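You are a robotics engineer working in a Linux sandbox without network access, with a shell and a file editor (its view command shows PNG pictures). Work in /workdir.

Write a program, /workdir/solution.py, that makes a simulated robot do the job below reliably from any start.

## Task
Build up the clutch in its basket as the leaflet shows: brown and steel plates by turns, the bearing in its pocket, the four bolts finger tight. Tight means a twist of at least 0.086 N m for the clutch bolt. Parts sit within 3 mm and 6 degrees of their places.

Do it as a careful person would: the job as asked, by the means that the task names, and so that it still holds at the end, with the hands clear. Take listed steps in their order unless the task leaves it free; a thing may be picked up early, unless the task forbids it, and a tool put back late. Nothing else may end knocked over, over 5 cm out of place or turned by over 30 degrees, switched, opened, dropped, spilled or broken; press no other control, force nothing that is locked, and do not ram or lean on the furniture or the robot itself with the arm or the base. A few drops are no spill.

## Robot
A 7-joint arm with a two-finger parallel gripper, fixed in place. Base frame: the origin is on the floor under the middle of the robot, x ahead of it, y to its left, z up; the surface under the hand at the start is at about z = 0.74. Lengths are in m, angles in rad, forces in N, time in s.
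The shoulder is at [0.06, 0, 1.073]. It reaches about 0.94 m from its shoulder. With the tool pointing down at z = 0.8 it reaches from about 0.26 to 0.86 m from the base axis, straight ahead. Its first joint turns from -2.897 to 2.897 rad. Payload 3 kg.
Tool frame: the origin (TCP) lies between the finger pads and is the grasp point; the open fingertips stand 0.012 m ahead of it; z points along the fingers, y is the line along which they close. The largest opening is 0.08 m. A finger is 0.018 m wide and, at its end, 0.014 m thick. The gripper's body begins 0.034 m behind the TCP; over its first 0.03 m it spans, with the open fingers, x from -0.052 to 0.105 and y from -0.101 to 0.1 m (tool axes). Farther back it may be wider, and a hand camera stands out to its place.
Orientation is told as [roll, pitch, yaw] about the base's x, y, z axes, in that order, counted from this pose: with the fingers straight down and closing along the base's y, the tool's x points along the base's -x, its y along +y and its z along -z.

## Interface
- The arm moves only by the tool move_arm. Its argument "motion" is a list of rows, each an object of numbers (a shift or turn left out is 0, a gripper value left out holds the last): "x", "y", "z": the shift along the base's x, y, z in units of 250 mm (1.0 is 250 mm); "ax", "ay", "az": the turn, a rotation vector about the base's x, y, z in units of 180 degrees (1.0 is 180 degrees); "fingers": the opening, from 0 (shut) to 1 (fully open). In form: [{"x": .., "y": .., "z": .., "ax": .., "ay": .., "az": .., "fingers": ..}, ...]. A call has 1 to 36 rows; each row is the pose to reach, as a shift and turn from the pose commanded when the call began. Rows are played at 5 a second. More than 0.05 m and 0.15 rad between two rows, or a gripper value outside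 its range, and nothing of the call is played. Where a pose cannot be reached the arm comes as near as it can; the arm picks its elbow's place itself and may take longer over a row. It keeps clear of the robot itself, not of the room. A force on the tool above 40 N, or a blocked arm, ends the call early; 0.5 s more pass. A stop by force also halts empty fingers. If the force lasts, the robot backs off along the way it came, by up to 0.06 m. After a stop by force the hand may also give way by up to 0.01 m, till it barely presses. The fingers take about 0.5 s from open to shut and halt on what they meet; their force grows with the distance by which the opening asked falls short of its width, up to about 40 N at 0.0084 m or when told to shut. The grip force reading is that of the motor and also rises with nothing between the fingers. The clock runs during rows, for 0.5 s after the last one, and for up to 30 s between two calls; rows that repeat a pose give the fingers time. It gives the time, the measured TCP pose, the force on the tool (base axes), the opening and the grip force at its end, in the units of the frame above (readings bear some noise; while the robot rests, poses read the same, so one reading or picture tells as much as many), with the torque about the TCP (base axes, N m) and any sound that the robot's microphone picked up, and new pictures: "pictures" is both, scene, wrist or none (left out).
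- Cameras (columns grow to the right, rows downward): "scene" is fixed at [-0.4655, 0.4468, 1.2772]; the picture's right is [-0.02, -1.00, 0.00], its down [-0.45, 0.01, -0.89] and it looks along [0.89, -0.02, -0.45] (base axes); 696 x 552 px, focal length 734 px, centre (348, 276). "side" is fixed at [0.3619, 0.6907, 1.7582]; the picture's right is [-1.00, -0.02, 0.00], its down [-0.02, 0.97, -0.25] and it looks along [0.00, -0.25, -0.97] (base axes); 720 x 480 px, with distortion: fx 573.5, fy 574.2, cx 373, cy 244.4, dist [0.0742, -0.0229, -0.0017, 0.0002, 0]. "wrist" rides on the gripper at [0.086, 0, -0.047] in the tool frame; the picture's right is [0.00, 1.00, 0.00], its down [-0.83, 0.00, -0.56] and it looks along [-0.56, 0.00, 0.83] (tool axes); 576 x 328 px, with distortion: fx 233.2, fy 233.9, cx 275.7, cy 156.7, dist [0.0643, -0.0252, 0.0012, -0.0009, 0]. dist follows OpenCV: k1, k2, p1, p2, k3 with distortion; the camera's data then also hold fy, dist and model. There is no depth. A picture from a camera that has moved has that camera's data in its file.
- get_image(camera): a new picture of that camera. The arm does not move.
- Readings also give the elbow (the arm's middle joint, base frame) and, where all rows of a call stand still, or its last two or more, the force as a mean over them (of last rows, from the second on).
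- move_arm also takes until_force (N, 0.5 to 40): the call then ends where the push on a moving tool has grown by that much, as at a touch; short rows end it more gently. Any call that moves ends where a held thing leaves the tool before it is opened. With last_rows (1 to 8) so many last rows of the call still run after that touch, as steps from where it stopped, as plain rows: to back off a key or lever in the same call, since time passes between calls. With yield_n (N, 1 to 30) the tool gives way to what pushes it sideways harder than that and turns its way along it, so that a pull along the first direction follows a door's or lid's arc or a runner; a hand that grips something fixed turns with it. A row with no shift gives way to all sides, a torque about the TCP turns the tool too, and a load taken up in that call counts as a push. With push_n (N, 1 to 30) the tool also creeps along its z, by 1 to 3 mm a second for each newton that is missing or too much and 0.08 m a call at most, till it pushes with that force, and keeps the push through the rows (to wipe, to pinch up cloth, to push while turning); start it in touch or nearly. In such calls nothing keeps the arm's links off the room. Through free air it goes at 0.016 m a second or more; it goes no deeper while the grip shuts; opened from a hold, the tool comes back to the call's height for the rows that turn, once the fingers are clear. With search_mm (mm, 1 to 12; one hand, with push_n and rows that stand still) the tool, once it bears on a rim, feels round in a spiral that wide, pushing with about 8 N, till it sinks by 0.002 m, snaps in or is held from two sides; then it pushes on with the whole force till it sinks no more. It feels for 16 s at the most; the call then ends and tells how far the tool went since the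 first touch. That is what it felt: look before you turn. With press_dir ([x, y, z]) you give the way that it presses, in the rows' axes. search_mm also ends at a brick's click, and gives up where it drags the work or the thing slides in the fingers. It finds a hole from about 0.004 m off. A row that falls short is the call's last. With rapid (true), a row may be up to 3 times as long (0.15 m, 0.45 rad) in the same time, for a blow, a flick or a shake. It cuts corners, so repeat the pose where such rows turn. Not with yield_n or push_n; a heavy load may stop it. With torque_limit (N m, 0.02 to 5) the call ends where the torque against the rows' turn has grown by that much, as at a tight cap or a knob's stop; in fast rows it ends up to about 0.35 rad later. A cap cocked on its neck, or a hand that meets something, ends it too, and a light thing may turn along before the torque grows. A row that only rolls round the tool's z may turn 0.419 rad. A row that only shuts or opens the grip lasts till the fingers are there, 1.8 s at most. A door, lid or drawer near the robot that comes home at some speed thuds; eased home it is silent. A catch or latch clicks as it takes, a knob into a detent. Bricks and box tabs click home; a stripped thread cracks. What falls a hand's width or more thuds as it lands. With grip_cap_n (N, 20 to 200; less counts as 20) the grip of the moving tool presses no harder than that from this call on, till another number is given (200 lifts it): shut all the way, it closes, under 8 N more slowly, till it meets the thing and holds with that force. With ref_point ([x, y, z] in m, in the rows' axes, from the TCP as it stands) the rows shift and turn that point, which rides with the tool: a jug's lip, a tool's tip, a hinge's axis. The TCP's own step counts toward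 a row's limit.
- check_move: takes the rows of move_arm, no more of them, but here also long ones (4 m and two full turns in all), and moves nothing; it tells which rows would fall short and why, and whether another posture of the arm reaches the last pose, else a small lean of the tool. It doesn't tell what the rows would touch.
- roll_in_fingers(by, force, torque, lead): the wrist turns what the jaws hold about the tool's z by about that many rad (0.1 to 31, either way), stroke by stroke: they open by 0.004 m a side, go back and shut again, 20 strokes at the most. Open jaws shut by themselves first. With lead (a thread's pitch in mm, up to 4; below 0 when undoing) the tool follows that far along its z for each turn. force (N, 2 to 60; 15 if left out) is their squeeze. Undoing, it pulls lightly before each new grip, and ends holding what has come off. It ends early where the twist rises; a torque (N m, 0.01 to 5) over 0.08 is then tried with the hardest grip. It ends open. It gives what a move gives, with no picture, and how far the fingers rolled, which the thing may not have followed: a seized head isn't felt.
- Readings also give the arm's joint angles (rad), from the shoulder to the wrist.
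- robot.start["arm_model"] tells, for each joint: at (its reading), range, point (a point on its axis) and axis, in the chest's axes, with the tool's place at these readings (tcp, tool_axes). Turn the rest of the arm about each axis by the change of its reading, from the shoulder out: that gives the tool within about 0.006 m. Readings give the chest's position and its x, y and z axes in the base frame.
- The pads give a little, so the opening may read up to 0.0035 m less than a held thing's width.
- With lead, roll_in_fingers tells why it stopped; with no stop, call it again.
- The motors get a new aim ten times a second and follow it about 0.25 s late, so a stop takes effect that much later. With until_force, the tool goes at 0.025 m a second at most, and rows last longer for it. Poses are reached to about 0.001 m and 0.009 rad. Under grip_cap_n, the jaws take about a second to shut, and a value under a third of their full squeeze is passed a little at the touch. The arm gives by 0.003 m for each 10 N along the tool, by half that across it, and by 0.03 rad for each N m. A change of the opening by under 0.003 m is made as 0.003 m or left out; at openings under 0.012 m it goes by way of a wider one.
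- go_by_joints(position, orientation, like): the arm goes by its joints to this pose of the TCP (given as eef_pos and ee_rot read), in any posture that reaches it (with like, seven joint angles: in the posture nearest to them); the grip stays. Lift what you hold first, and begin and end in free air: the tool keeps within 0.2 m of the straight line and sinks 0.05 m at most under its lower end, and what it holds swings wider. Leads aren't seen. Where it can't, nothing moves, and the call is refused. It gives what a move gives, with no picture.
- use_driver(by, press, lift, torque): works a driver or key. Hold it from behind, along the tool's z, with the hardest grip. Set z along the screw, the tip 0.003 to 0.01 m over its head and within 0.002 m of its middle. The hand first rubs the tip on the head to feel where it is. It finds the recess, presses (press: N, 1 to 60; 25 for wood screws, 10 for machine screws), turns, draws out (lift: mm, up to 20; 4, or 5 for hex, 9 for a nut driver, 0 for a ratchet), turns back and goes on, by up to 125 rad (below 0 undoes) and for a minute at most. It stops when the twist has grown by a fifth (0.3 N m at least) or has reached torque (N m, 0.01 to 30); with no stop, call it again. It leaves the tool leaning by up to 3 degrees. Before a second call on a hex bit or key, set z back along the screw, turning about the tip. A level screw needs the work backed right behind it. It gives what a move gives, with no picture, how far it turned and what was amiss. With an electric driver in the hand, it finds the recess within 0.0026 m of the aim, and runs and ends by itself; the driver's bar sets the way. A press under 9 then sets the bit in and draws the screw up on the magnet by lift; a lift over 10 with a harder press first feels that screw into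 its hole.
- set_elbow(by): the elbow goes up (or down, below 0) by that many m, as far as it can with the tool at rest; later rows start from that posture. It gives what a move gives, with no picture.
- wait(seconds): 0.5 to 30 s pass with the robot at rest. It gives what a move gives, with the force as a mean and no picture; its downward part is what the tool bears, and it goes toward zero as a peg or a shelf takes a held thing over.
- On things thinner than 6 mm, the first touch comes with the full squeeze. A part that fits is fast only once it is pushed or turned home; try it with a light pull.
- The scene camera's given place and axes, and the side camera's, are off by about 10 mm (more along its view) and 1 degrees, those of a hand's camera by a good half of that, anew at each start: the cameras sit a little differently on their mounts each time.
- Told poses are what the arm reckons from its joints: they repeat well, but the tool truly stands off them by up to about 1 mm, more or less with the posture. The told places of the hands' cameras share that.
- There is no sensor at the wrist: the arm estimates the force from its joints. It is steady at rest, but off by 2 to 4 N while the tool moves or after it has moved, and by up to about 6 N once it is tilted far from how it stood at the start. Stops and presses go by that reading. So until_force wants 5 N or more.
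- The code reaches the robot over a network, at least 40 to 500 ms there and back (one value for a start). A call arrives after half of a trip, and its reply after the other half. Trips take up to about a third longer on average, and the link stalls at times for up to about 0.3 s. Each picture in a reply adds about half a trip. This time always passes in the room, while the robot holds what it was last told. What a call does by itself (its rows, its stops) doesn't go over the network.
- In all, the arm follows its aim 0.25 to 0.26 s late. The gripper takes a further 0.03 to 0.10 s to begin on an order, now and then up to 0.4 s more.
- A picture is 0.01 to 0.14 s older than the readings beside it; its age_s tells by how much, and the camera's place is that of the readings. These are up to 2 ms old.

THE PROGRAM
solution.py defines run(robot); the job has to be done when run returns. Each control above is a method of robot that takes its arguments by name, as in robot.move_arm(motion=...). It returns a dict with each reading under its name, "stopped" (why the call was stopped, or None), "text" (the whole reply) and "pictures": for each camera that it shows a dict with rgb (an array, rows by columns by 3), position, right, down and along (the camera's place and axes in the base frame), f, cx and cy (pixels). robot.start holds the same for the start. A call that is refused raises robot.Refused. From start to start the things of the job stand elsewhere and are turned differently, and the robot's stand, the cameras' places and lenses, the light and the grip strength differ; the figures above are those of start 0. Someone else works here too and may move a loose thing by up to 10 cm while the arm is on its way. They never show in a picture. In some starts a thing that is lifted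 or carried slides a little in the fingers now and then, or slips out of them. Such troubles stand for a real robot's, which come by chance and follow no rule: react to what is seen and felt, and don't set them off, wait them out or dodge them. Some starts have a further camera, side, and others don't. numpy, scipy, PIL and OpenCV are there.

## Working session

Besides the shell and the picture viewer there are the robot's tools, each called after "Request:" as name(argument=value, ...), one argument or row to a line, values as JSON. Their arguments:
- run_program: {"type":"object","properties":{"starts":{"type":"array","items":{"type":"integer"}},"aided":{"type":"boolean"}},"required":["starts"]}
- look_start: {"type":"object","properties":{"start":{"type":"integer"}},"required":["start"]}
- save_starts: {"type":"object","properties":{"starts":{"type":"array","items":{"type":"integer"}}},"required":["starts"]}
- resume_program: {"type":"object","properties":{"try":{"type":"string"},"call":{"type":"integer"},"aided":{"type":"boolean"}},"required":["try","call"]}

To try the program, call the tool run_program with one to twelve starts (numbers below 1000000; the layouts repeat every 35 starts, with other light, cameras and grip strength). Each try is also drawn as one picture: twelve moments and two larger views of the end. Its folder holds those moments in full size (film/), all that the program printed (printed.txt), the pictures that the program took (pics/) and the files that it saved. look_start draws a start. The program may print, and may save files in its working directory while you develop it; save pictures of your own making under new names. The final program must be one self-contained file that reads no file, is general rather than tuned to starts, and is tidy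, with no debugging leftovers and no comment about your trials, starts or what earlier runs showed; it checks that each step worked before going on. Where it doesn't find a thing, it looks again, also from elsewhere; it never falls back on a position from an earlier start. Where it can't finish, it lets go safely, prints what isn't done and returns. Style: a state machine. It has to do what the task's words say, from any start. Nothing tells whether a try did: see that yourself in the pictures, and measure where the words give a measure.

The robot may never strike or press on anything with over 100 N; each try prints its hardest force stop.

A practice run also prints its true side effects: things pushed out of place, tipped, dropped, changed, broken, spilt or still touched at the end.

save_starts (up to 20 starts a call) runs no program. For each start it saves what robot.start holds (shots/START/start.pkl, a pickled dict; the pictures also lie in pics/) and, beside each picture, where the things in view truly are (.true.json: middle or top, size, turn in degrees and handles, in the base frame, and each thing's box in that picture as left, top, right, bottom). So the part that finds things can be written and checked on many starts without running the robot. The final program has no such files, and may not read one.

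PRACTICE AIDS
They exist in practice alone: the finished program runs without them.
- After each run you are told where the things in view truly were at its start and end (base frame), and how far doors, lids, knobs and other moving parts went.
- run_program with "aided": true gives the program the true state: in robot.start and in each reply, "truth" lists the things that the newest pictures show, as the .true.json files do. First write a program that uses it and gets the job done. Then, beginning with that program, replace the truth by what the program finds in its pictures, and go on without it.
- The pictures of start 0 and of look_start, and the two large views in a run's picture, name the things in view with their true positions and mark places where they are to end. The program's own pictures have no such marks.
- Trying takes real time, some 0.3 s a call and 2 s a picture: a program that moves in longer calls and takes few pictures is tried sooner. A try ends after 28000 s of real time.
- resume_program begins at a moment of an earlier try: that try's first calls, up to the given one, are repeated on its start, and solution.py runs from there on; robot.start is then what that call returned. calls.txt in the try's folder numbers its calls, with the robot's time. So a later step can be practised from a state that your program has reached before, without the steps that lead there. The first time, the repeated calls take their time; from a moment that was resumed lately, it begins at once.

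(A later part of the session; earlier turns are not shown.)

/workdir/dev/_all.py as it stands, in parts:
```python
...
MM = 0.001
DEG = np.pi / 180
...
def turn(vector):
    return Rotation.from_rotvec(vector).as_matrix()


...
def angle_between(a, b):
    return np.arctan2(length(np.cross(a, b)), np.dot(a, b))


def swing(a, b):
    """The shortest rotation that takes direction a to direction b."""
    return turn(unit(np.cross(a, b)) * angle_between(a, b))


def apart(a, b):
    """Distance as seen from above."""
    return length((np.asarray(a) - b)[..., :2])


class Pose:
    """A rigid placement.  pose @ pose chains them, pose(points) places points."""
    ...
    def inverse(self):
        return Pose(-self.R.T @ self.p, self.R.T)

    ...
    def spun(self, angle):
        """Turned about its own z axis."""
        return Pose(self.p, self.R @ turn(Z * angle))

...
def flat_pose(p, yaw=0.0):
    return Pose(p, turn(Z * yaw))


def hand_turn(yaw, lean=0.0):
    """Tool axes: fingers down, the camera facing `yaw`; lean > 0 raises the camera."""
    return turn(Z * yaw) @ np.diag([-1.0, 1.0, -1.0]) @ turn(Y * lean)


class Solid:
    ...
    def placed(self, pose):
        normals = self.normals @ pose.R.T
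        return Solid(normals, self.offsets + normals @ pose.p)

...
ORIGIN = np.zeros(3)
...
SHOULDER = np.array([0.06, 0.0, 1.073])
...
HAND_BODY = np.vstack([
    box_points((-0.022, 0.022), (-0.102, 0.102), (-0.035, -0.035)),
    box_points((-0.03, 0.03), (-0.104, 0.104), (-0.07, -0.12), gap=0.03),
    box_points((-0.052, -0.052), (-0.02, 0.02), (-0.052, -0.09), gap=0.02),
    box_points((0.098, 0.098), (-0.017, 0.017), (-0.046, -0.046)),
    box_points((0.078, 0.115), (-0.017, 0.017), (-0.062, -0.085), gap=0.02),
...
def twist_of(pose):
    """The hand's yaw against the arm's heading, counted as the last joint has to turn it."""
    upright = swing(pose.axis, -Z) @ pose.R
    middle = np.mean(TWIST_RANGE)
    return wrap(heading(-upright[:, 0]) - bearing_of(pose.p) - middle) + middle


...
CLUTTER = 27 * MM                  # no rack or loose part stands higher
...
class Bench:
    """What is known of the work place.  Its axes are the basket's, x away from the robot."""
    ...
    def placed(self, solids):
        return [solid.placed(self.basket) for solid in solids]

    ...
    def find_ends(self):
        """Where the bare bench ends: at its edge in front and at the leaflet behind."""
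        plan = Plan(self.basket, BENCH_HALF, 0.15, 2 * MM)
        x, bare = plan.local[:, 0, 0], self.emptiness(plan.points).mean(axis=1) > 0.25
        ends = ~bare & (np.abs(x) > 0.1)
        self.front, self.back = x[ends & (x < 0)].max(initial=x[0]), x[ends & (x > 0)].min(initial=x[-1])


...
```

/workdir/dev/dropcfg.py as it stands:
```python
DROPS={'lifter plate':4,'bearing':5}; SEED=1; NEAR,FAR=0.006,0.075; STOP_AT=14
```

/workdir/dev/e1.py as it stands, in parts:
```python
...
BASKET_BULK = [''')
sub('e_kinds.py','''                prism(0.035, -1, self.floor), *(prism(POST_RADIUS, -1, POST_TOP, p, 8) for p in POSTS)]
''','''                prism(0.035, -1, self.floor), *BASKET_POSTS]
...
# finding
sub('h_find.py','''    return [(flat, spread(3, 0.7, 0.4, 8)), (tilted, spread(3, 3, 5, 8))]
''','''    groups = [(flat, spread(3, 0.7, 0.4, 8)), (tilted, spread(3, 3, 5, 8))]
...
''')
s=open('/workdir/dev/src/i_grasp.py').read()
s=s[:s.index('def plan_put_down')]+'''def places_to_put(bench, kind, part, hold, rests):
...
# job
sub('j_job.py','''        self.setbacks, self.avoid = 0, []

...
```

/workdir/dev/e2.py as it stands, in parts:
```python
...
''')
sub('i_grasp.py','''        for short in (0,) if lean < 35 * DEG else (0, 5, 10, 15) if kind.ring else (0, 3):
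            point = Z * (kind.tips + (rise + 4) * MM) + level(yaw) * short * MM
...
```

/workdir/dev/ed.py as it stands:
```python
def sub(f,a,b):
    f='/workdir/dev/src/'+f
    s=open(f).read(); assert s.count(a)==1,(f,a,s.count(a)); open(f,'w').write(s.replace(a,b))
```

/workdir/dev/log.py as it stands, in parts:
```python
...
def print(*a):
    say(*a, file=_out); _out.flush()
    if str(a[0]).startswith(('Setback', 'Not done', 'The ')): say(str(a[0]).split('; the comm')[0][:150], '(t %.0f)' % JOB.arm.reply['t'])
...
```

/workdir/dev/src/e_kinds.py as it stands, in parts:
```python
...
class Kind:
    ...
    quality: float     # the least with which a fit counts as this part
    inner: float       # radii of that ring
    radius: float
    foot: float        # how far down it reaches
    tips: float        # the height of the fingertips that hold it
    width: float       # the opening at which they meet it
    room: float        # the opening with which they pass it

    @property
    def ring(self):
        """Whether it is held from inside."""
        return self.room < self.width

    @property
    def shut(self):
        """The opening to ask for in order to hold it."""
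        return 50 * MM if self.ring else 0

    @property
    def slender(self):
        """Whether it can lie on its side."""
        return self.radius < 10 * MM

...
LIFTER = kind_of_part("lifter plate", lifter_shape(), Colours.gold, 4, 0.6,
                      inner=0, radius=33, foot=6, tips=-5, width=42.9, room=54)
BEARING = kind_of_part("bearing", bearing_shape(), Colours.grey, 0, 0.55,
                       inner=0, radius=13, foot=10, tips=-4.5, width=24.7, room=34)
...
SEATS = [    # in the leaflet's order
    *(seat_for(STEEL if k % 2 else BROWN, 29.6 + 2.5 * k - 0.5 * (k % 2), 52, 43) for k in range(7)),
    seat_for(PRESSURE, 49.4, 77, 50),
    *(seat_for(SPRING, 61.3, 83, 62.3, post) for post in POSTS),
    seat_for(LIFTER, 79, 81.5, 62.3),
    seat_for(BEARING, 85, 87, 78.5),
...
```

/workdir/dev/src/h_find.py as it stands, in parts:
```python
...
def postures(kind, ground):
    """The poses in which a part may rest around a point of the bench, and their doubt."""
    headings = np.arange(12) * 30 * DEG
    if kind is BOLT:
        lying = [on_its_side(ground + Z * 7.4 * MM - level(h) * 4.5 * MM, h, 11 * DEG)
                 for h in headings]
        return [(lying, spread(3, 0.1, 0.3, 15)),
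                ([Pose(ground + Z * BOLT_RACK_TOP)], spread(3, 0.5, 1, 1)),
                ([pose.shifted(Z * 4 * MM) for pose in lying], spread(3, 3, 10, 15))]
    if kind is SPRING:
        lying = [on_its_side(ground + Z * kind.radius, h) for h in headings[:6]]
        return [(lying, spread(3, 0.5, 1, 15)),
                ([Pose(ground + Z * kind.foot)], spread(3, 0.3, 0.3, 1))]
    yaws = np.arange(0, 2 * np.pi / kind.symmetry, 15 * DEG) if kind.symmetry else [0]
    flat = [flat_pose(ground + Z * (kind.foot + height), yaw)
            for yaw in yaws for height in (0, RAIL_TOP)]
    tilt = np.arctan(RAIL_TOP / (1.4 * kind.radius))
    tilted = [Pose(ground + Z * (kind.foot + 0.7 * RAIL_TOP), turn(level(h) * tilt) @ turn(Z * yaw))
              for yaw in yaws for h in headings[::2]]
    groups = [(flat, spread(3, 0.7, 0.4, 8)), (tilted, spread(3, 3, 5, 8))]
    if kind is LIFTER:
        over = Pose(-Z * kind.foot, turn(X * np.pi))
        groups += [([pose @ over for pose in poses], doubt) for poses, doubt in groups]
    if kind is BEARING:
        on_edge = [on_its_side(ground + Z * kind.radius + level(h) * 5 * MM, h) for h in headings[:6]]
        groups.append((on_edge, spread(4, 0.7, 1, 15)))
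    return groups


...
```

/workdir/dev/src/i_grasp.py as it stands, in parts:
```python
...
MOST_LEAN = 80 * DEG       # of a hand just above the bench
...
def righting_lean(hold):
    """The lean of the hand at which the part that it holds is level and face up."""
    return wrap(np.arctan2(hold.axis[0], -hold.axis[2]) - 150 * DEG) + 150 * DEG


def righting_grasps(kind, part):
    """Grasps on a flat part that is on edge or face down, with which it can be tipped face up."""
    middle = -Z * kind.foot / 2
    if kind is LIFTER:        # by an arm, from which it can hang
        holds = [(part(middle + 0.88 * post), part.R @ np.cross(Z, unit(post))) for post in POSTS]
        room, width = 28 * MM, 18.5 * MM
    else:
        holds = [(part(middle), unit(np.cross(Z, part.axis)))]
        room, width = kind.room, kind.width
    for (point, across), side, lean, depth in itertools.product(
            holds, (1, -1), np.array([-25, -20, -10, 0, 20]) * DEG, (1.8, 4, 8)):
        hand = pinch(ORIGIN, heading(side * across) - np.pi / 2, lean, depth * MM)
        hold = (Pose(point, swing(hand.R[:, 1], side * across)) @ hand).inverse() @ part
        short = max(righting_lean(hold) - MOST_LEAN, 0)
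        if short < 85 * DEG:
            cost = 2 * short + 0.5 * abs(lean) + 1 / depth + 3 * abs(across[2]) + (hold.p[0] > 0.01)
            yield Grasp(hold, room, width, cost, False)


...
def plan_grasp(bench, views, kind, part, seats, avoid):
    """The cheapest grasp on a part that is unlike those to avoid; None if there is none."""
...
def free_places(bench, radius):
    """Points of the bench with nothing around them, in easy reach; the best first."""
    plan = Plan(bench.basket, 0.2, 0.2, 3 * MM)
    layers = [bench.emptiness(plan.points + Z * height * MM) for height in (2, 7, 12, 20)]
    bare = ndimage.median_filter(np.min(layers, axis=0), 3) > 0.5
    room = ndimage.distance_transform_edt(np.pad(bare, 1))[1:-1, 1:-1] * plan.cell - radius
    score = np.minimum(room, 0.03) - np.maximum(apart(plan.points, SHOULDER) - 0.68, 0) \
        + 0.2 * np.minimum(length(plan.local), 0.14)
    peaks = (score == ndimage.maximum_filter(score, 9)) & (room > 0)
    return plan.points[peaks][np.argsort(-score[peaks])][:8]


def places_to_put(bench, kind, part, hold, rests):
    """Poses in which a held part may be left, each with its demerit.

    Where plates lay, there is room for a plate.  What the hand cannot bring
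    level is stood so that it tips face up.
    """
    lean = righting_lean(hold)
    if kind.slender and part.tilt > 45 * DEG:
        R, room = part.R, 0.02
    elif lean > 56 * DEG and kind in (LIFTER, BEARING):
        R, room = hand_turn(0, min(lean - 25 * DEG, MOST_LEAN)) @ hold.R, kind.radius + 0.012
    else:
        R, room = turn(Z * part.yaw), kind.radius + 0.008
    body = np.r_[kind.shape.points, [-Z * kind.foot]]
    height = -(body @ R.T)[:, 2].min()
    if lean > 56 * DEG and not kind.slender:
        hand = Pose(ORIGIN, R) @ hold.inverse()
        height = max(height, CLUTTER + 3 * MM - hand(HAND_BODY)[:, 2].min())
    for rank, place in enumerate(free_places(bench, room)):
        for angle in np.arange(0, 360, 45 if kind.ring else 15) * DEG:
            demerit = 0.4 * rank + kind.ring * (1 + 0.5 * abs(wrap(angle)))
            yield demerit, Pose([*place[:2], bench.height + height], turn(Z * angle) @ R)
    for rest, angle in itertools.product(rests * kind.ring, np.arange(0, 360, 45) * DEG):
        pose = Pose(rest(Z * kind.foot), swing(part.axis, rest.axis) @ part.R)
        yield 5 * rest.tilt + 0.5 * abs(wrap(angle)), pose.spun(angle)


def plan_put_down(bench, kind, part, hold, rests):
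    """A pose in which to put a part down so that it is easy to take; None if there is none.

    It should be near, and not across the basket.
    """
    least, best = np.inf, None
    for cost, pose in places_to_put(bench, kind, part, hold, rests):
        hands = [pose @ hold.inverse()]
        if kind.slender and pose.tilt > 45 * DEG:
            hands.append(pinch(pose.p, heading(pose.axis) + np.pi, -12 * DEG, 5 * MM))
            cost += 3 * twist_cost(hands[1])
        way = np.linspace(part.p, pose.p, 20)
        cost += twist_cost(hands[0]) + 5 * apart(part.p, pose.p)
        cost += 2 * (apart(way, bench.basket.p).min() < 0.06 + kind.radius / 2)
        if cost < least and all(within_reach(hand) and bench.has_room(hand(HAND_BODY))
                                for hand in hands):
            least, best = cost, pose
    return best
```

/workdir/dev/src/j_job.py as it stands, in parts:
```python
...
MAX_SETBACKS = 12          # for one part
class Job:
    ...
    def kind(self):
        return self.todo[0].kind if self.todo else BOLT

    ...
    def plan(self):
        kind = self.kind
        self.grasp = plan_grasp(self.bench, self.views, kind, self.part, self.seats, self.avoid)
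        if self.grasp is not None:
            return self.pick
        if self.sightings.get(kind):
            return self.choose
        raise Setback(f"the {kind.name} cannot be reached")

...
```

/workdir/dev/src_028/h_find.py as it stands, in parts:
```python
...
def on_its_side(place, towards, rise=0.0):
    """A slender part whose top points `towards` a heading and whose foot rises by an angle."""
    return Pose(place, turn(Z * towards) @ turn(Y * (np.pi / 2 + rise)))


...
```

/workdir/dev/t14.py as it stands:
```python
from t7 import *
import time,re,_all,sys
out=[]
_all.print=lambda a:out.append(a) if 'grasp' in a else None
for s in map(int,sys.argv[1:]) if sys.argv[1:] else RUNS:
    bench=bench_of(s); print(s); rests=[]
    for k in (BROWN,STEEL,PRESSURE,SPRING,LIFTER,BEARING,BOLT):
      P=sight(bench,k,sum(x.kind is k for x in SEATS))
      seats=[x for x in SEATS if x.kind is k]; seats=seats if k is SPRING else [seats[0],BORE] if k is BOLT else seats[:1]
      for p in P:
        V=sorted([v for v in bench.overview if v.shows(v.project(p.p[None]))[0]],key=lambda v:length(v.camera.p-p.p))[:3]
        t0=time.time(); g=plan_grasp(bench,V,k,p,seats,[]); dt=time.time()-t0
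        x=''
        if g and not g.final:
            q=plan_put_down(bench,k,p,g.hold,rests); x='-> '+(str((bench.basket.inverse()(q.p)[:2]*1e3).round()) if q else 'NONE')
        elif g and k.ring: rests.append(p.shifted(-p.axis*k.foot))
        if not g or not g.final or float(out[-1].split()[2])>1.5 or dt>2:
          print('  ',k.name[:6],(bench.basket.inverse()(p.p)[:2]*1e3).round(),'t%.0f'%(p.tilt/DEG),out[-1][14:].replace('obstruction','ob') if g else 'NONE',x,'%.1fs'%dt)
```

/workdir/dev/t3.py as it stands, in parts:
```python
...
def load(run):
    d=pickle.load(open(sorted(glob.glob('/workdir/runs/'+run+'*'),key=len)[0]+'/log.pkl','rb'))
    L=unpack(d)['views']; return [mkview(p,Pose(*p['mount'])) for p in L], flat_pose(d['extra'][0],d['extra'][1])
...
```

```bash
cd /workdir/dev; cat > e3.py <<'E'
from ed import sub
s=open('/workdir/dev/src/i_grasp.py').read()
a=s.index('def places_to_put'); b=s.index('def plan_put_down')
s=s[:a]+'''def rest_postures(kind, part, hold):
    """How a held part may be left: demerit, turn, height over the bench, and the room it needs.

    What the hand cannot bring level is stood so that it tips face up.
    """
    lean = righting_lean(hold)
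    if kind.slender and part.tilt > 45 * DEG:
        yield 0, part.R, part.p[2] - part(kind.shape.points)[:, 2].min(), 0.02
    elif kind in (LIFTER, BEARING) and lean > 56 * DEG:
        for most in MOST_LEAN - np.array([0, 5, 10]) * DEG:
            hand = Pose(ORIGIN, hand_turn(0, min(lean - 25 * DEG, most)))
            pose = hand @ hold
            lowest = min(pose(kind.shape.points)[:, 2].min(),
                         hand(HAND_BODY)[:, 2].min() - CLUTTER - 3 * MM)
            yield 10 * pose.tilt, pose.R, pose.p[2] - lowest, 0.02
    else:
        yield 0, turn(Z * part.yaw), kind.foot, kind.radius + 0.008


def places_to_put(bench, kind, part, hold, rests):
    """Poses in which a held part may be left, with their demerit.  Plates fit where plates lay."""
    angles = np.arange(-180, 180, 45 if kind.ring else 15) * DEG
    for demerit, R, height, room in rest_postures(kind, part, hold):
        for (rank, place), angle in itertools.product(enumerate(free_places(bench, room)), angles):
            yield (demerit + 0.4 * rank + kind.ring * (1 + 0.5 * abs(angle)),
                   Pose([*place[:2], bench.height + height], turn(Z * angle) @ R))
    for rest, angle in itertools.product(rests if kind.ring else [], angles):
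        pose = Pose(rest(Z * kind.foot), swing(part.axis, rest.axis) @ part.R)
        yield 5 * rest.tilt + 0.5 * abs(angle), pose.spun(angle)


'''+s[b:]
open('/workdir/dev/src/i_grasp.py','w').write(s)
sub('i_grasp.py','''    return plan.points[peaks][np.argsort(-score[peaks])][:8]''','''    return plan.points[peaks][np.argsort(-score[peaks])][:14]''')
sub('j_job.py','''        kind = self.kind
        self.grasp = plan_grasp(self.bench, self.views, kind, self.part, self.seats, self.avoid)
        if self.grasp is not None:
            return self.pick
''','''        kind, poses = self.kind, [self.part]
        if len(self.avoid) > 2 * MAX_SETBACKS:
            return self.give_up
        if kind is BEARING and self.part.tilt > 60 * DEG:      # either face may come on top
            poses.append(self.part @ kind.turned_over)
        for self.part in poses:
            self.grasp = plan_grasp(self.bench, self.views, kind, self.part, self.seats, self.avoid)
            if self.grasp is not None:
                return self.pick
''')
sub('h_find.py','''        over = Pose(-Z * kind.foot, turn(X * np.pi))
        groups += [([pose @ over for pose in poses], doubt) for poses, doubt in groups]
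''','''        groups += [([pose @ kind.turned_over for pose in poses], doubt) for poses, doubt in groups]
''')
sub('e_kinds.py','''    @property
    def body_colour(''','''    @property
    def turned_over(self):
        """Where a flat part is, in its own axes, once it has changed its faces' places."""
        return Pose(-Z * self.foot, turn(X * np.pi))

    @property
    def body_colour(''')
E
python3 e3.py; cat > u4.py <<'E'
from t3 import *
import time,re,_all
out=[]
_all.print=lambda a:out.append(a) if 'grasp' in a else None
def late_bench(s,n=1):
    V,basket=load('028_start%d'%s); bench=Bench(basket)
    log=open('/workdir/runs/028_start%d/log.txt'%s).read()
    m=list(re.finditer(r'survey t (\d+)\n(.*?)choose t',log,re.S))[n]
    bench.overview=[V[int(i)] for i in re.findall(r'\[view (\d+)\]',m.group(2))]; bench.find_ends(); return bench
if __name__=='__main__':
 for s in (73,76,77,78,83):
  bench=late_bench(s); print(s,apart(bench.basket.p,SHOULDER))
  for seat in SEATS[:12]: bench.built+=bench.placed(seat.filled)
  B=bench.basket; over=LIFTER.turned_over
  cases=[(LIFTER,'flipped',B@flat_pose([0.0,0.13,0.006],0.3)@over),(LIFTER,'flipped',B@flat_pose([-.09,0.06,0.006],0.9)@over),
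   (LIFTER,'leaning in',B@Pose([-0.075,0,0.033],turn(Y*-50*DEG))@over),
   (BEARING,'rim',B@on_its_side(np.array([0,0.13,0.013]),1.0)),(BEARING,'plate',B@Pose([0.031,0,0.0594])),(BEARING,'plate',B@Pose([0,-0.034,0.0594]))]
  for k,name,p in cases:
    if k is BEARING and name=='rim': bench.built+=bench.placed(SEATS[12].filled)
    seats=[x for x in SEATS if x.kind is k][:1]
    t=time.time(); g=plan_grasp(bench,bench.overview,k,p,seats,[])
    if g is None and name=='rim': p=p@k.turned_over; g=plan_grasp(bench,bench.overview,k,p,seats,[])
    line='  %s %s %s %.1fs'%(k.name[:6],name,g and (out[-1][14:20],bool(g.final),round(righting_lean(g.hold)/DEG)),time.time()-t)
    if g and not g.final:
        q=plan_put_down(bench,k,p,g.hold,[])
        if q: h=q@g.hold.inverse(); line+=' put %s tilt %.0f lowest %.0f lean %.0f twist %.0f'%((B.inverse()(q.p)*1e3).round(),q.tilt/DEG,(q(k.shape.points)[:,2].min()-bench.height)*1e3,angle_between(h.axis,-Z)/DEG,twist_of(h)/DEG)
        else: line+=' NO PLACE'
    print(line)
E
python3 u4.py
```

```text
73 0.5137394834116757
  lifter flipped ('6.70 o', False, 160) 0.0s put [138. 105.  55.] tilt 80 lowest 20 lean 80 twist 113
  lifter flipped ('17.62 ', False, 160) 0.0s put [138. 105.  99.] tilt 80 lowest 64 lean 80 twist 113
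  lifter leaning in ('9.24 o', False, 120) 0.1s put [138. 105.  57.] tilt 45 lowest 28 lean 75 twist 112
  bearin rim ('3.50 o', False, 90) 0.0s put [138. 105.  58.] tilt 25 lowest 44 lean 65 twist 69
  bearin plate ('5.50 o', False, 0) 1.5s put [138. 105.  10.] tilt 0 lowest 0 lean 0 twist 39
  bearin plate ('1.44 o', True, 0) 0.7s
76 0.54554313940095
  lifter flipped ('7.17 o', False, 160) 0.0s put [105.  99.  55.] tilt 80 lowest 20 lean 80 twist 126
  lifter flipped ('6.63 o', False, 155) 0.0s put [105.  99.  57.] tilt 75 lowest 22 lean 80 twist 126
  lifter leaning in ('6.81 o', False, 115) 0.0s put [105.  99.  67.] tilt 35 lowest 42 lean 80 twist 125
  bearin rim ('3.48 o', False, 90) 0.0s put [105.  99.  58.] tilt 25 lowest 44 lean 65 twist 67
  bearin plate ('5.48 o', False, 0) 1.4s put [105. 102.  10.] tilt 0 lowest 0 lean 0 twist 67
  bearin plate ('1.47 o', True, 0) 0.7s
77 0.6017286140593521
  lifter flipped ('6.69 o', False, 160) 0.0s put [-150. -141.   55.] tilt 80 lowest 20 lean 80 twist -22
  lifter flipped ('6.65 o', False, 155) 0.0s put [-150. -141.   57.] tilt 75 lowest 22 lean 80 twist -22
  lifter leaning in ('6.80 o', False, 115) 0.0s put [-150. -141.   67.] tilt 35 lowest 42 lean 80 twist -21
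  bearin rim ('3.49 o', False, 90) 0.0s put [-153. -126.   58.] tilt 25 lowest 44 lean 65 twist -84
  bearin plate ('5.49 o', False, 0) 1.8s put [-150. -141.   10.] tilt 0 lowest 0 lean 0 twist 51
  bearin plate ('1.46 o', True, 0) 1.2s
78 0.6271131426281827
  lifter flipped ('6.67 o', False, 160) 0.1s put [-75. 126.  41.] tilt 90 lowest 7 lean 70 twist 47
  lifter flipped ('6.63 o', False, 155) 0.0s put [-75. 123.  42.] tilt 85 lowest 7 lean 70 twist 47
  lifter leaning in ('6.81 o', False, 115) 0.0s put [-81. 138.  67.] tilt 35 lowest 42 lean 80 twist 134
  bearin rim ('3.48 o', False, 90) 0.0s put [-81. 138.  58.] tilt 25 lowest 44 lean 65 twist 31
  bearin plate ('5.48 o', False, 0) 1.3s put [-123.  -96.   10.] tilt 0 lowest 0 lean 0 twist 41
  bearin plate ('1.47 o', True, 0) 0.8s
83 0.6512847546719843
  lifter flipped ('6.68 o', False, 160) 0.0s put [-132. -141.   48.] tilt 85 lowest 14 lean 75 twist -23
  lifter flipped ('6.78 o', False, 160) 0.0s put [-132. -141.   48.] tilt 85 lowest 14 lean 75 twist -23
  lifter leaning in ('6.80 o', False, 115) 0.0s put [-132. -141.   50.] tilt 45 lowest 22 lean 70 twist -37
  bearin rim ('3.48 o', False, 90) 0.0s put [-132. -141.   58.] tilt 25 lowest 44 lean 65 twist -83
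  bearin plate ('5.49 o', False, 0) 1.3s put [-132. -144.   10.] tilt 0 lowest 0 lean 0 twist 51
  bearin plate ('1.46 o', True, 0) 0.8s
```

```bash
cd /workdir/dev; python3 - <<'E'
from ed import sub
sub('i_grasp.py','min(lean - 25 * DEG, most)','min(lean - 45 * DEG, most)')
sub('i_grasp.py','cost = 2 * short + 0.5 * abs(lean) + 1 / depth','cost = 2 * short + lean + 1 / depth')
E
python3 u4.py | head -7; python3 t14.py 12 1 | tail; python3 build.py log.py dropcfg.py drop.py
```

```text
73 0.5137394834116757
  lifter flipped ('6.18 o', False, 160) 0.0s put [138. 105.  55.] tilt 80 lowest 20 lean 80 twist 113
  lifter flipped ('17.09 ', False, 160) 0.0s put [138. 105.  99.] tilt 80 lowest 64 lean 80 twist 113
  lifter leaning in ('8.72 o', False, 120) 0.1s put [138. 105.  56.] tilt 45 lowest 28 lean 75 twist 112
  bearin rim ('3.50 o', False, 90) 0.0s put [138. 105.  31.] tilt 45 lowest 15 lean 45 twist 69
  bearin plate ('5.50 o', False, 0) 1.6s put [138. 105.  10.] tilt 0 lowest 0 lean 0 twist 39
  bearin plate ('1.44 o', True, 0) 0.7s
   bolt [   5. -146.] t101 4.08 own 0.98 final False twist 103 lean 0 r 719 yaw 90 room 30 ob 0.00 tips 1.5 -> [-138.  -87.] 0.6s
   bolt [ 66. -82.] t101 4.07 own 0.98 final False twist 94 lean 0 r 767 yaw 86 room 30 ob 0.00 tips 1.5 -> [-138.  -87.] 0.5s
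1
   brown  [120. 222.] t0 9.56 own 4.27 final False twist 159 lean 45 r 869 yaw 180 room 31 ob 2.09 tips 10.9 -> [-13. 222.] 0.5s
   steel  [  99. -231.] t0 4.68 own 1.55 final False twist 119 lean 30 r 808 yaw 109 room 26 ob 0.00 tips 6.4 -> [ -11. -198.] 0.5s
   pressu [166.  34.] t0 2.70 own 1.05 final True twist 182 lean 30 r 869 yaw -170 room 34 ob 10.80 tips 10.4  0.3s
   spring [ 187. -101.] t0 4.04 own 1.57 final True twist 196 lean 45 r 880 yaw -165 room 25 ob 1.64 tips 14.8  0.2s
   bolt [-29. -75.] t106 5.88 own 2.70 final False twist 83 lean 10 r 666 yaw 84 room 30 ob 0.11 tips 1.5 -> [-165. -144.] 1.9s
   bolt [ 55. -89.] t101 3.57 own 0.50 final False twist 87 lean 0 r 750 yaw 86 room 30 ob 0.00 tips 1.5 -> [-165. -144.] 0.8s
   bolt [141. -49.] t101 4.31 own 1.15 final False twist 137 lean 30 r 839 yaw 140 room 22 ob 0.00 tips 1.5 -> [-165. -144.] 0.3s
```

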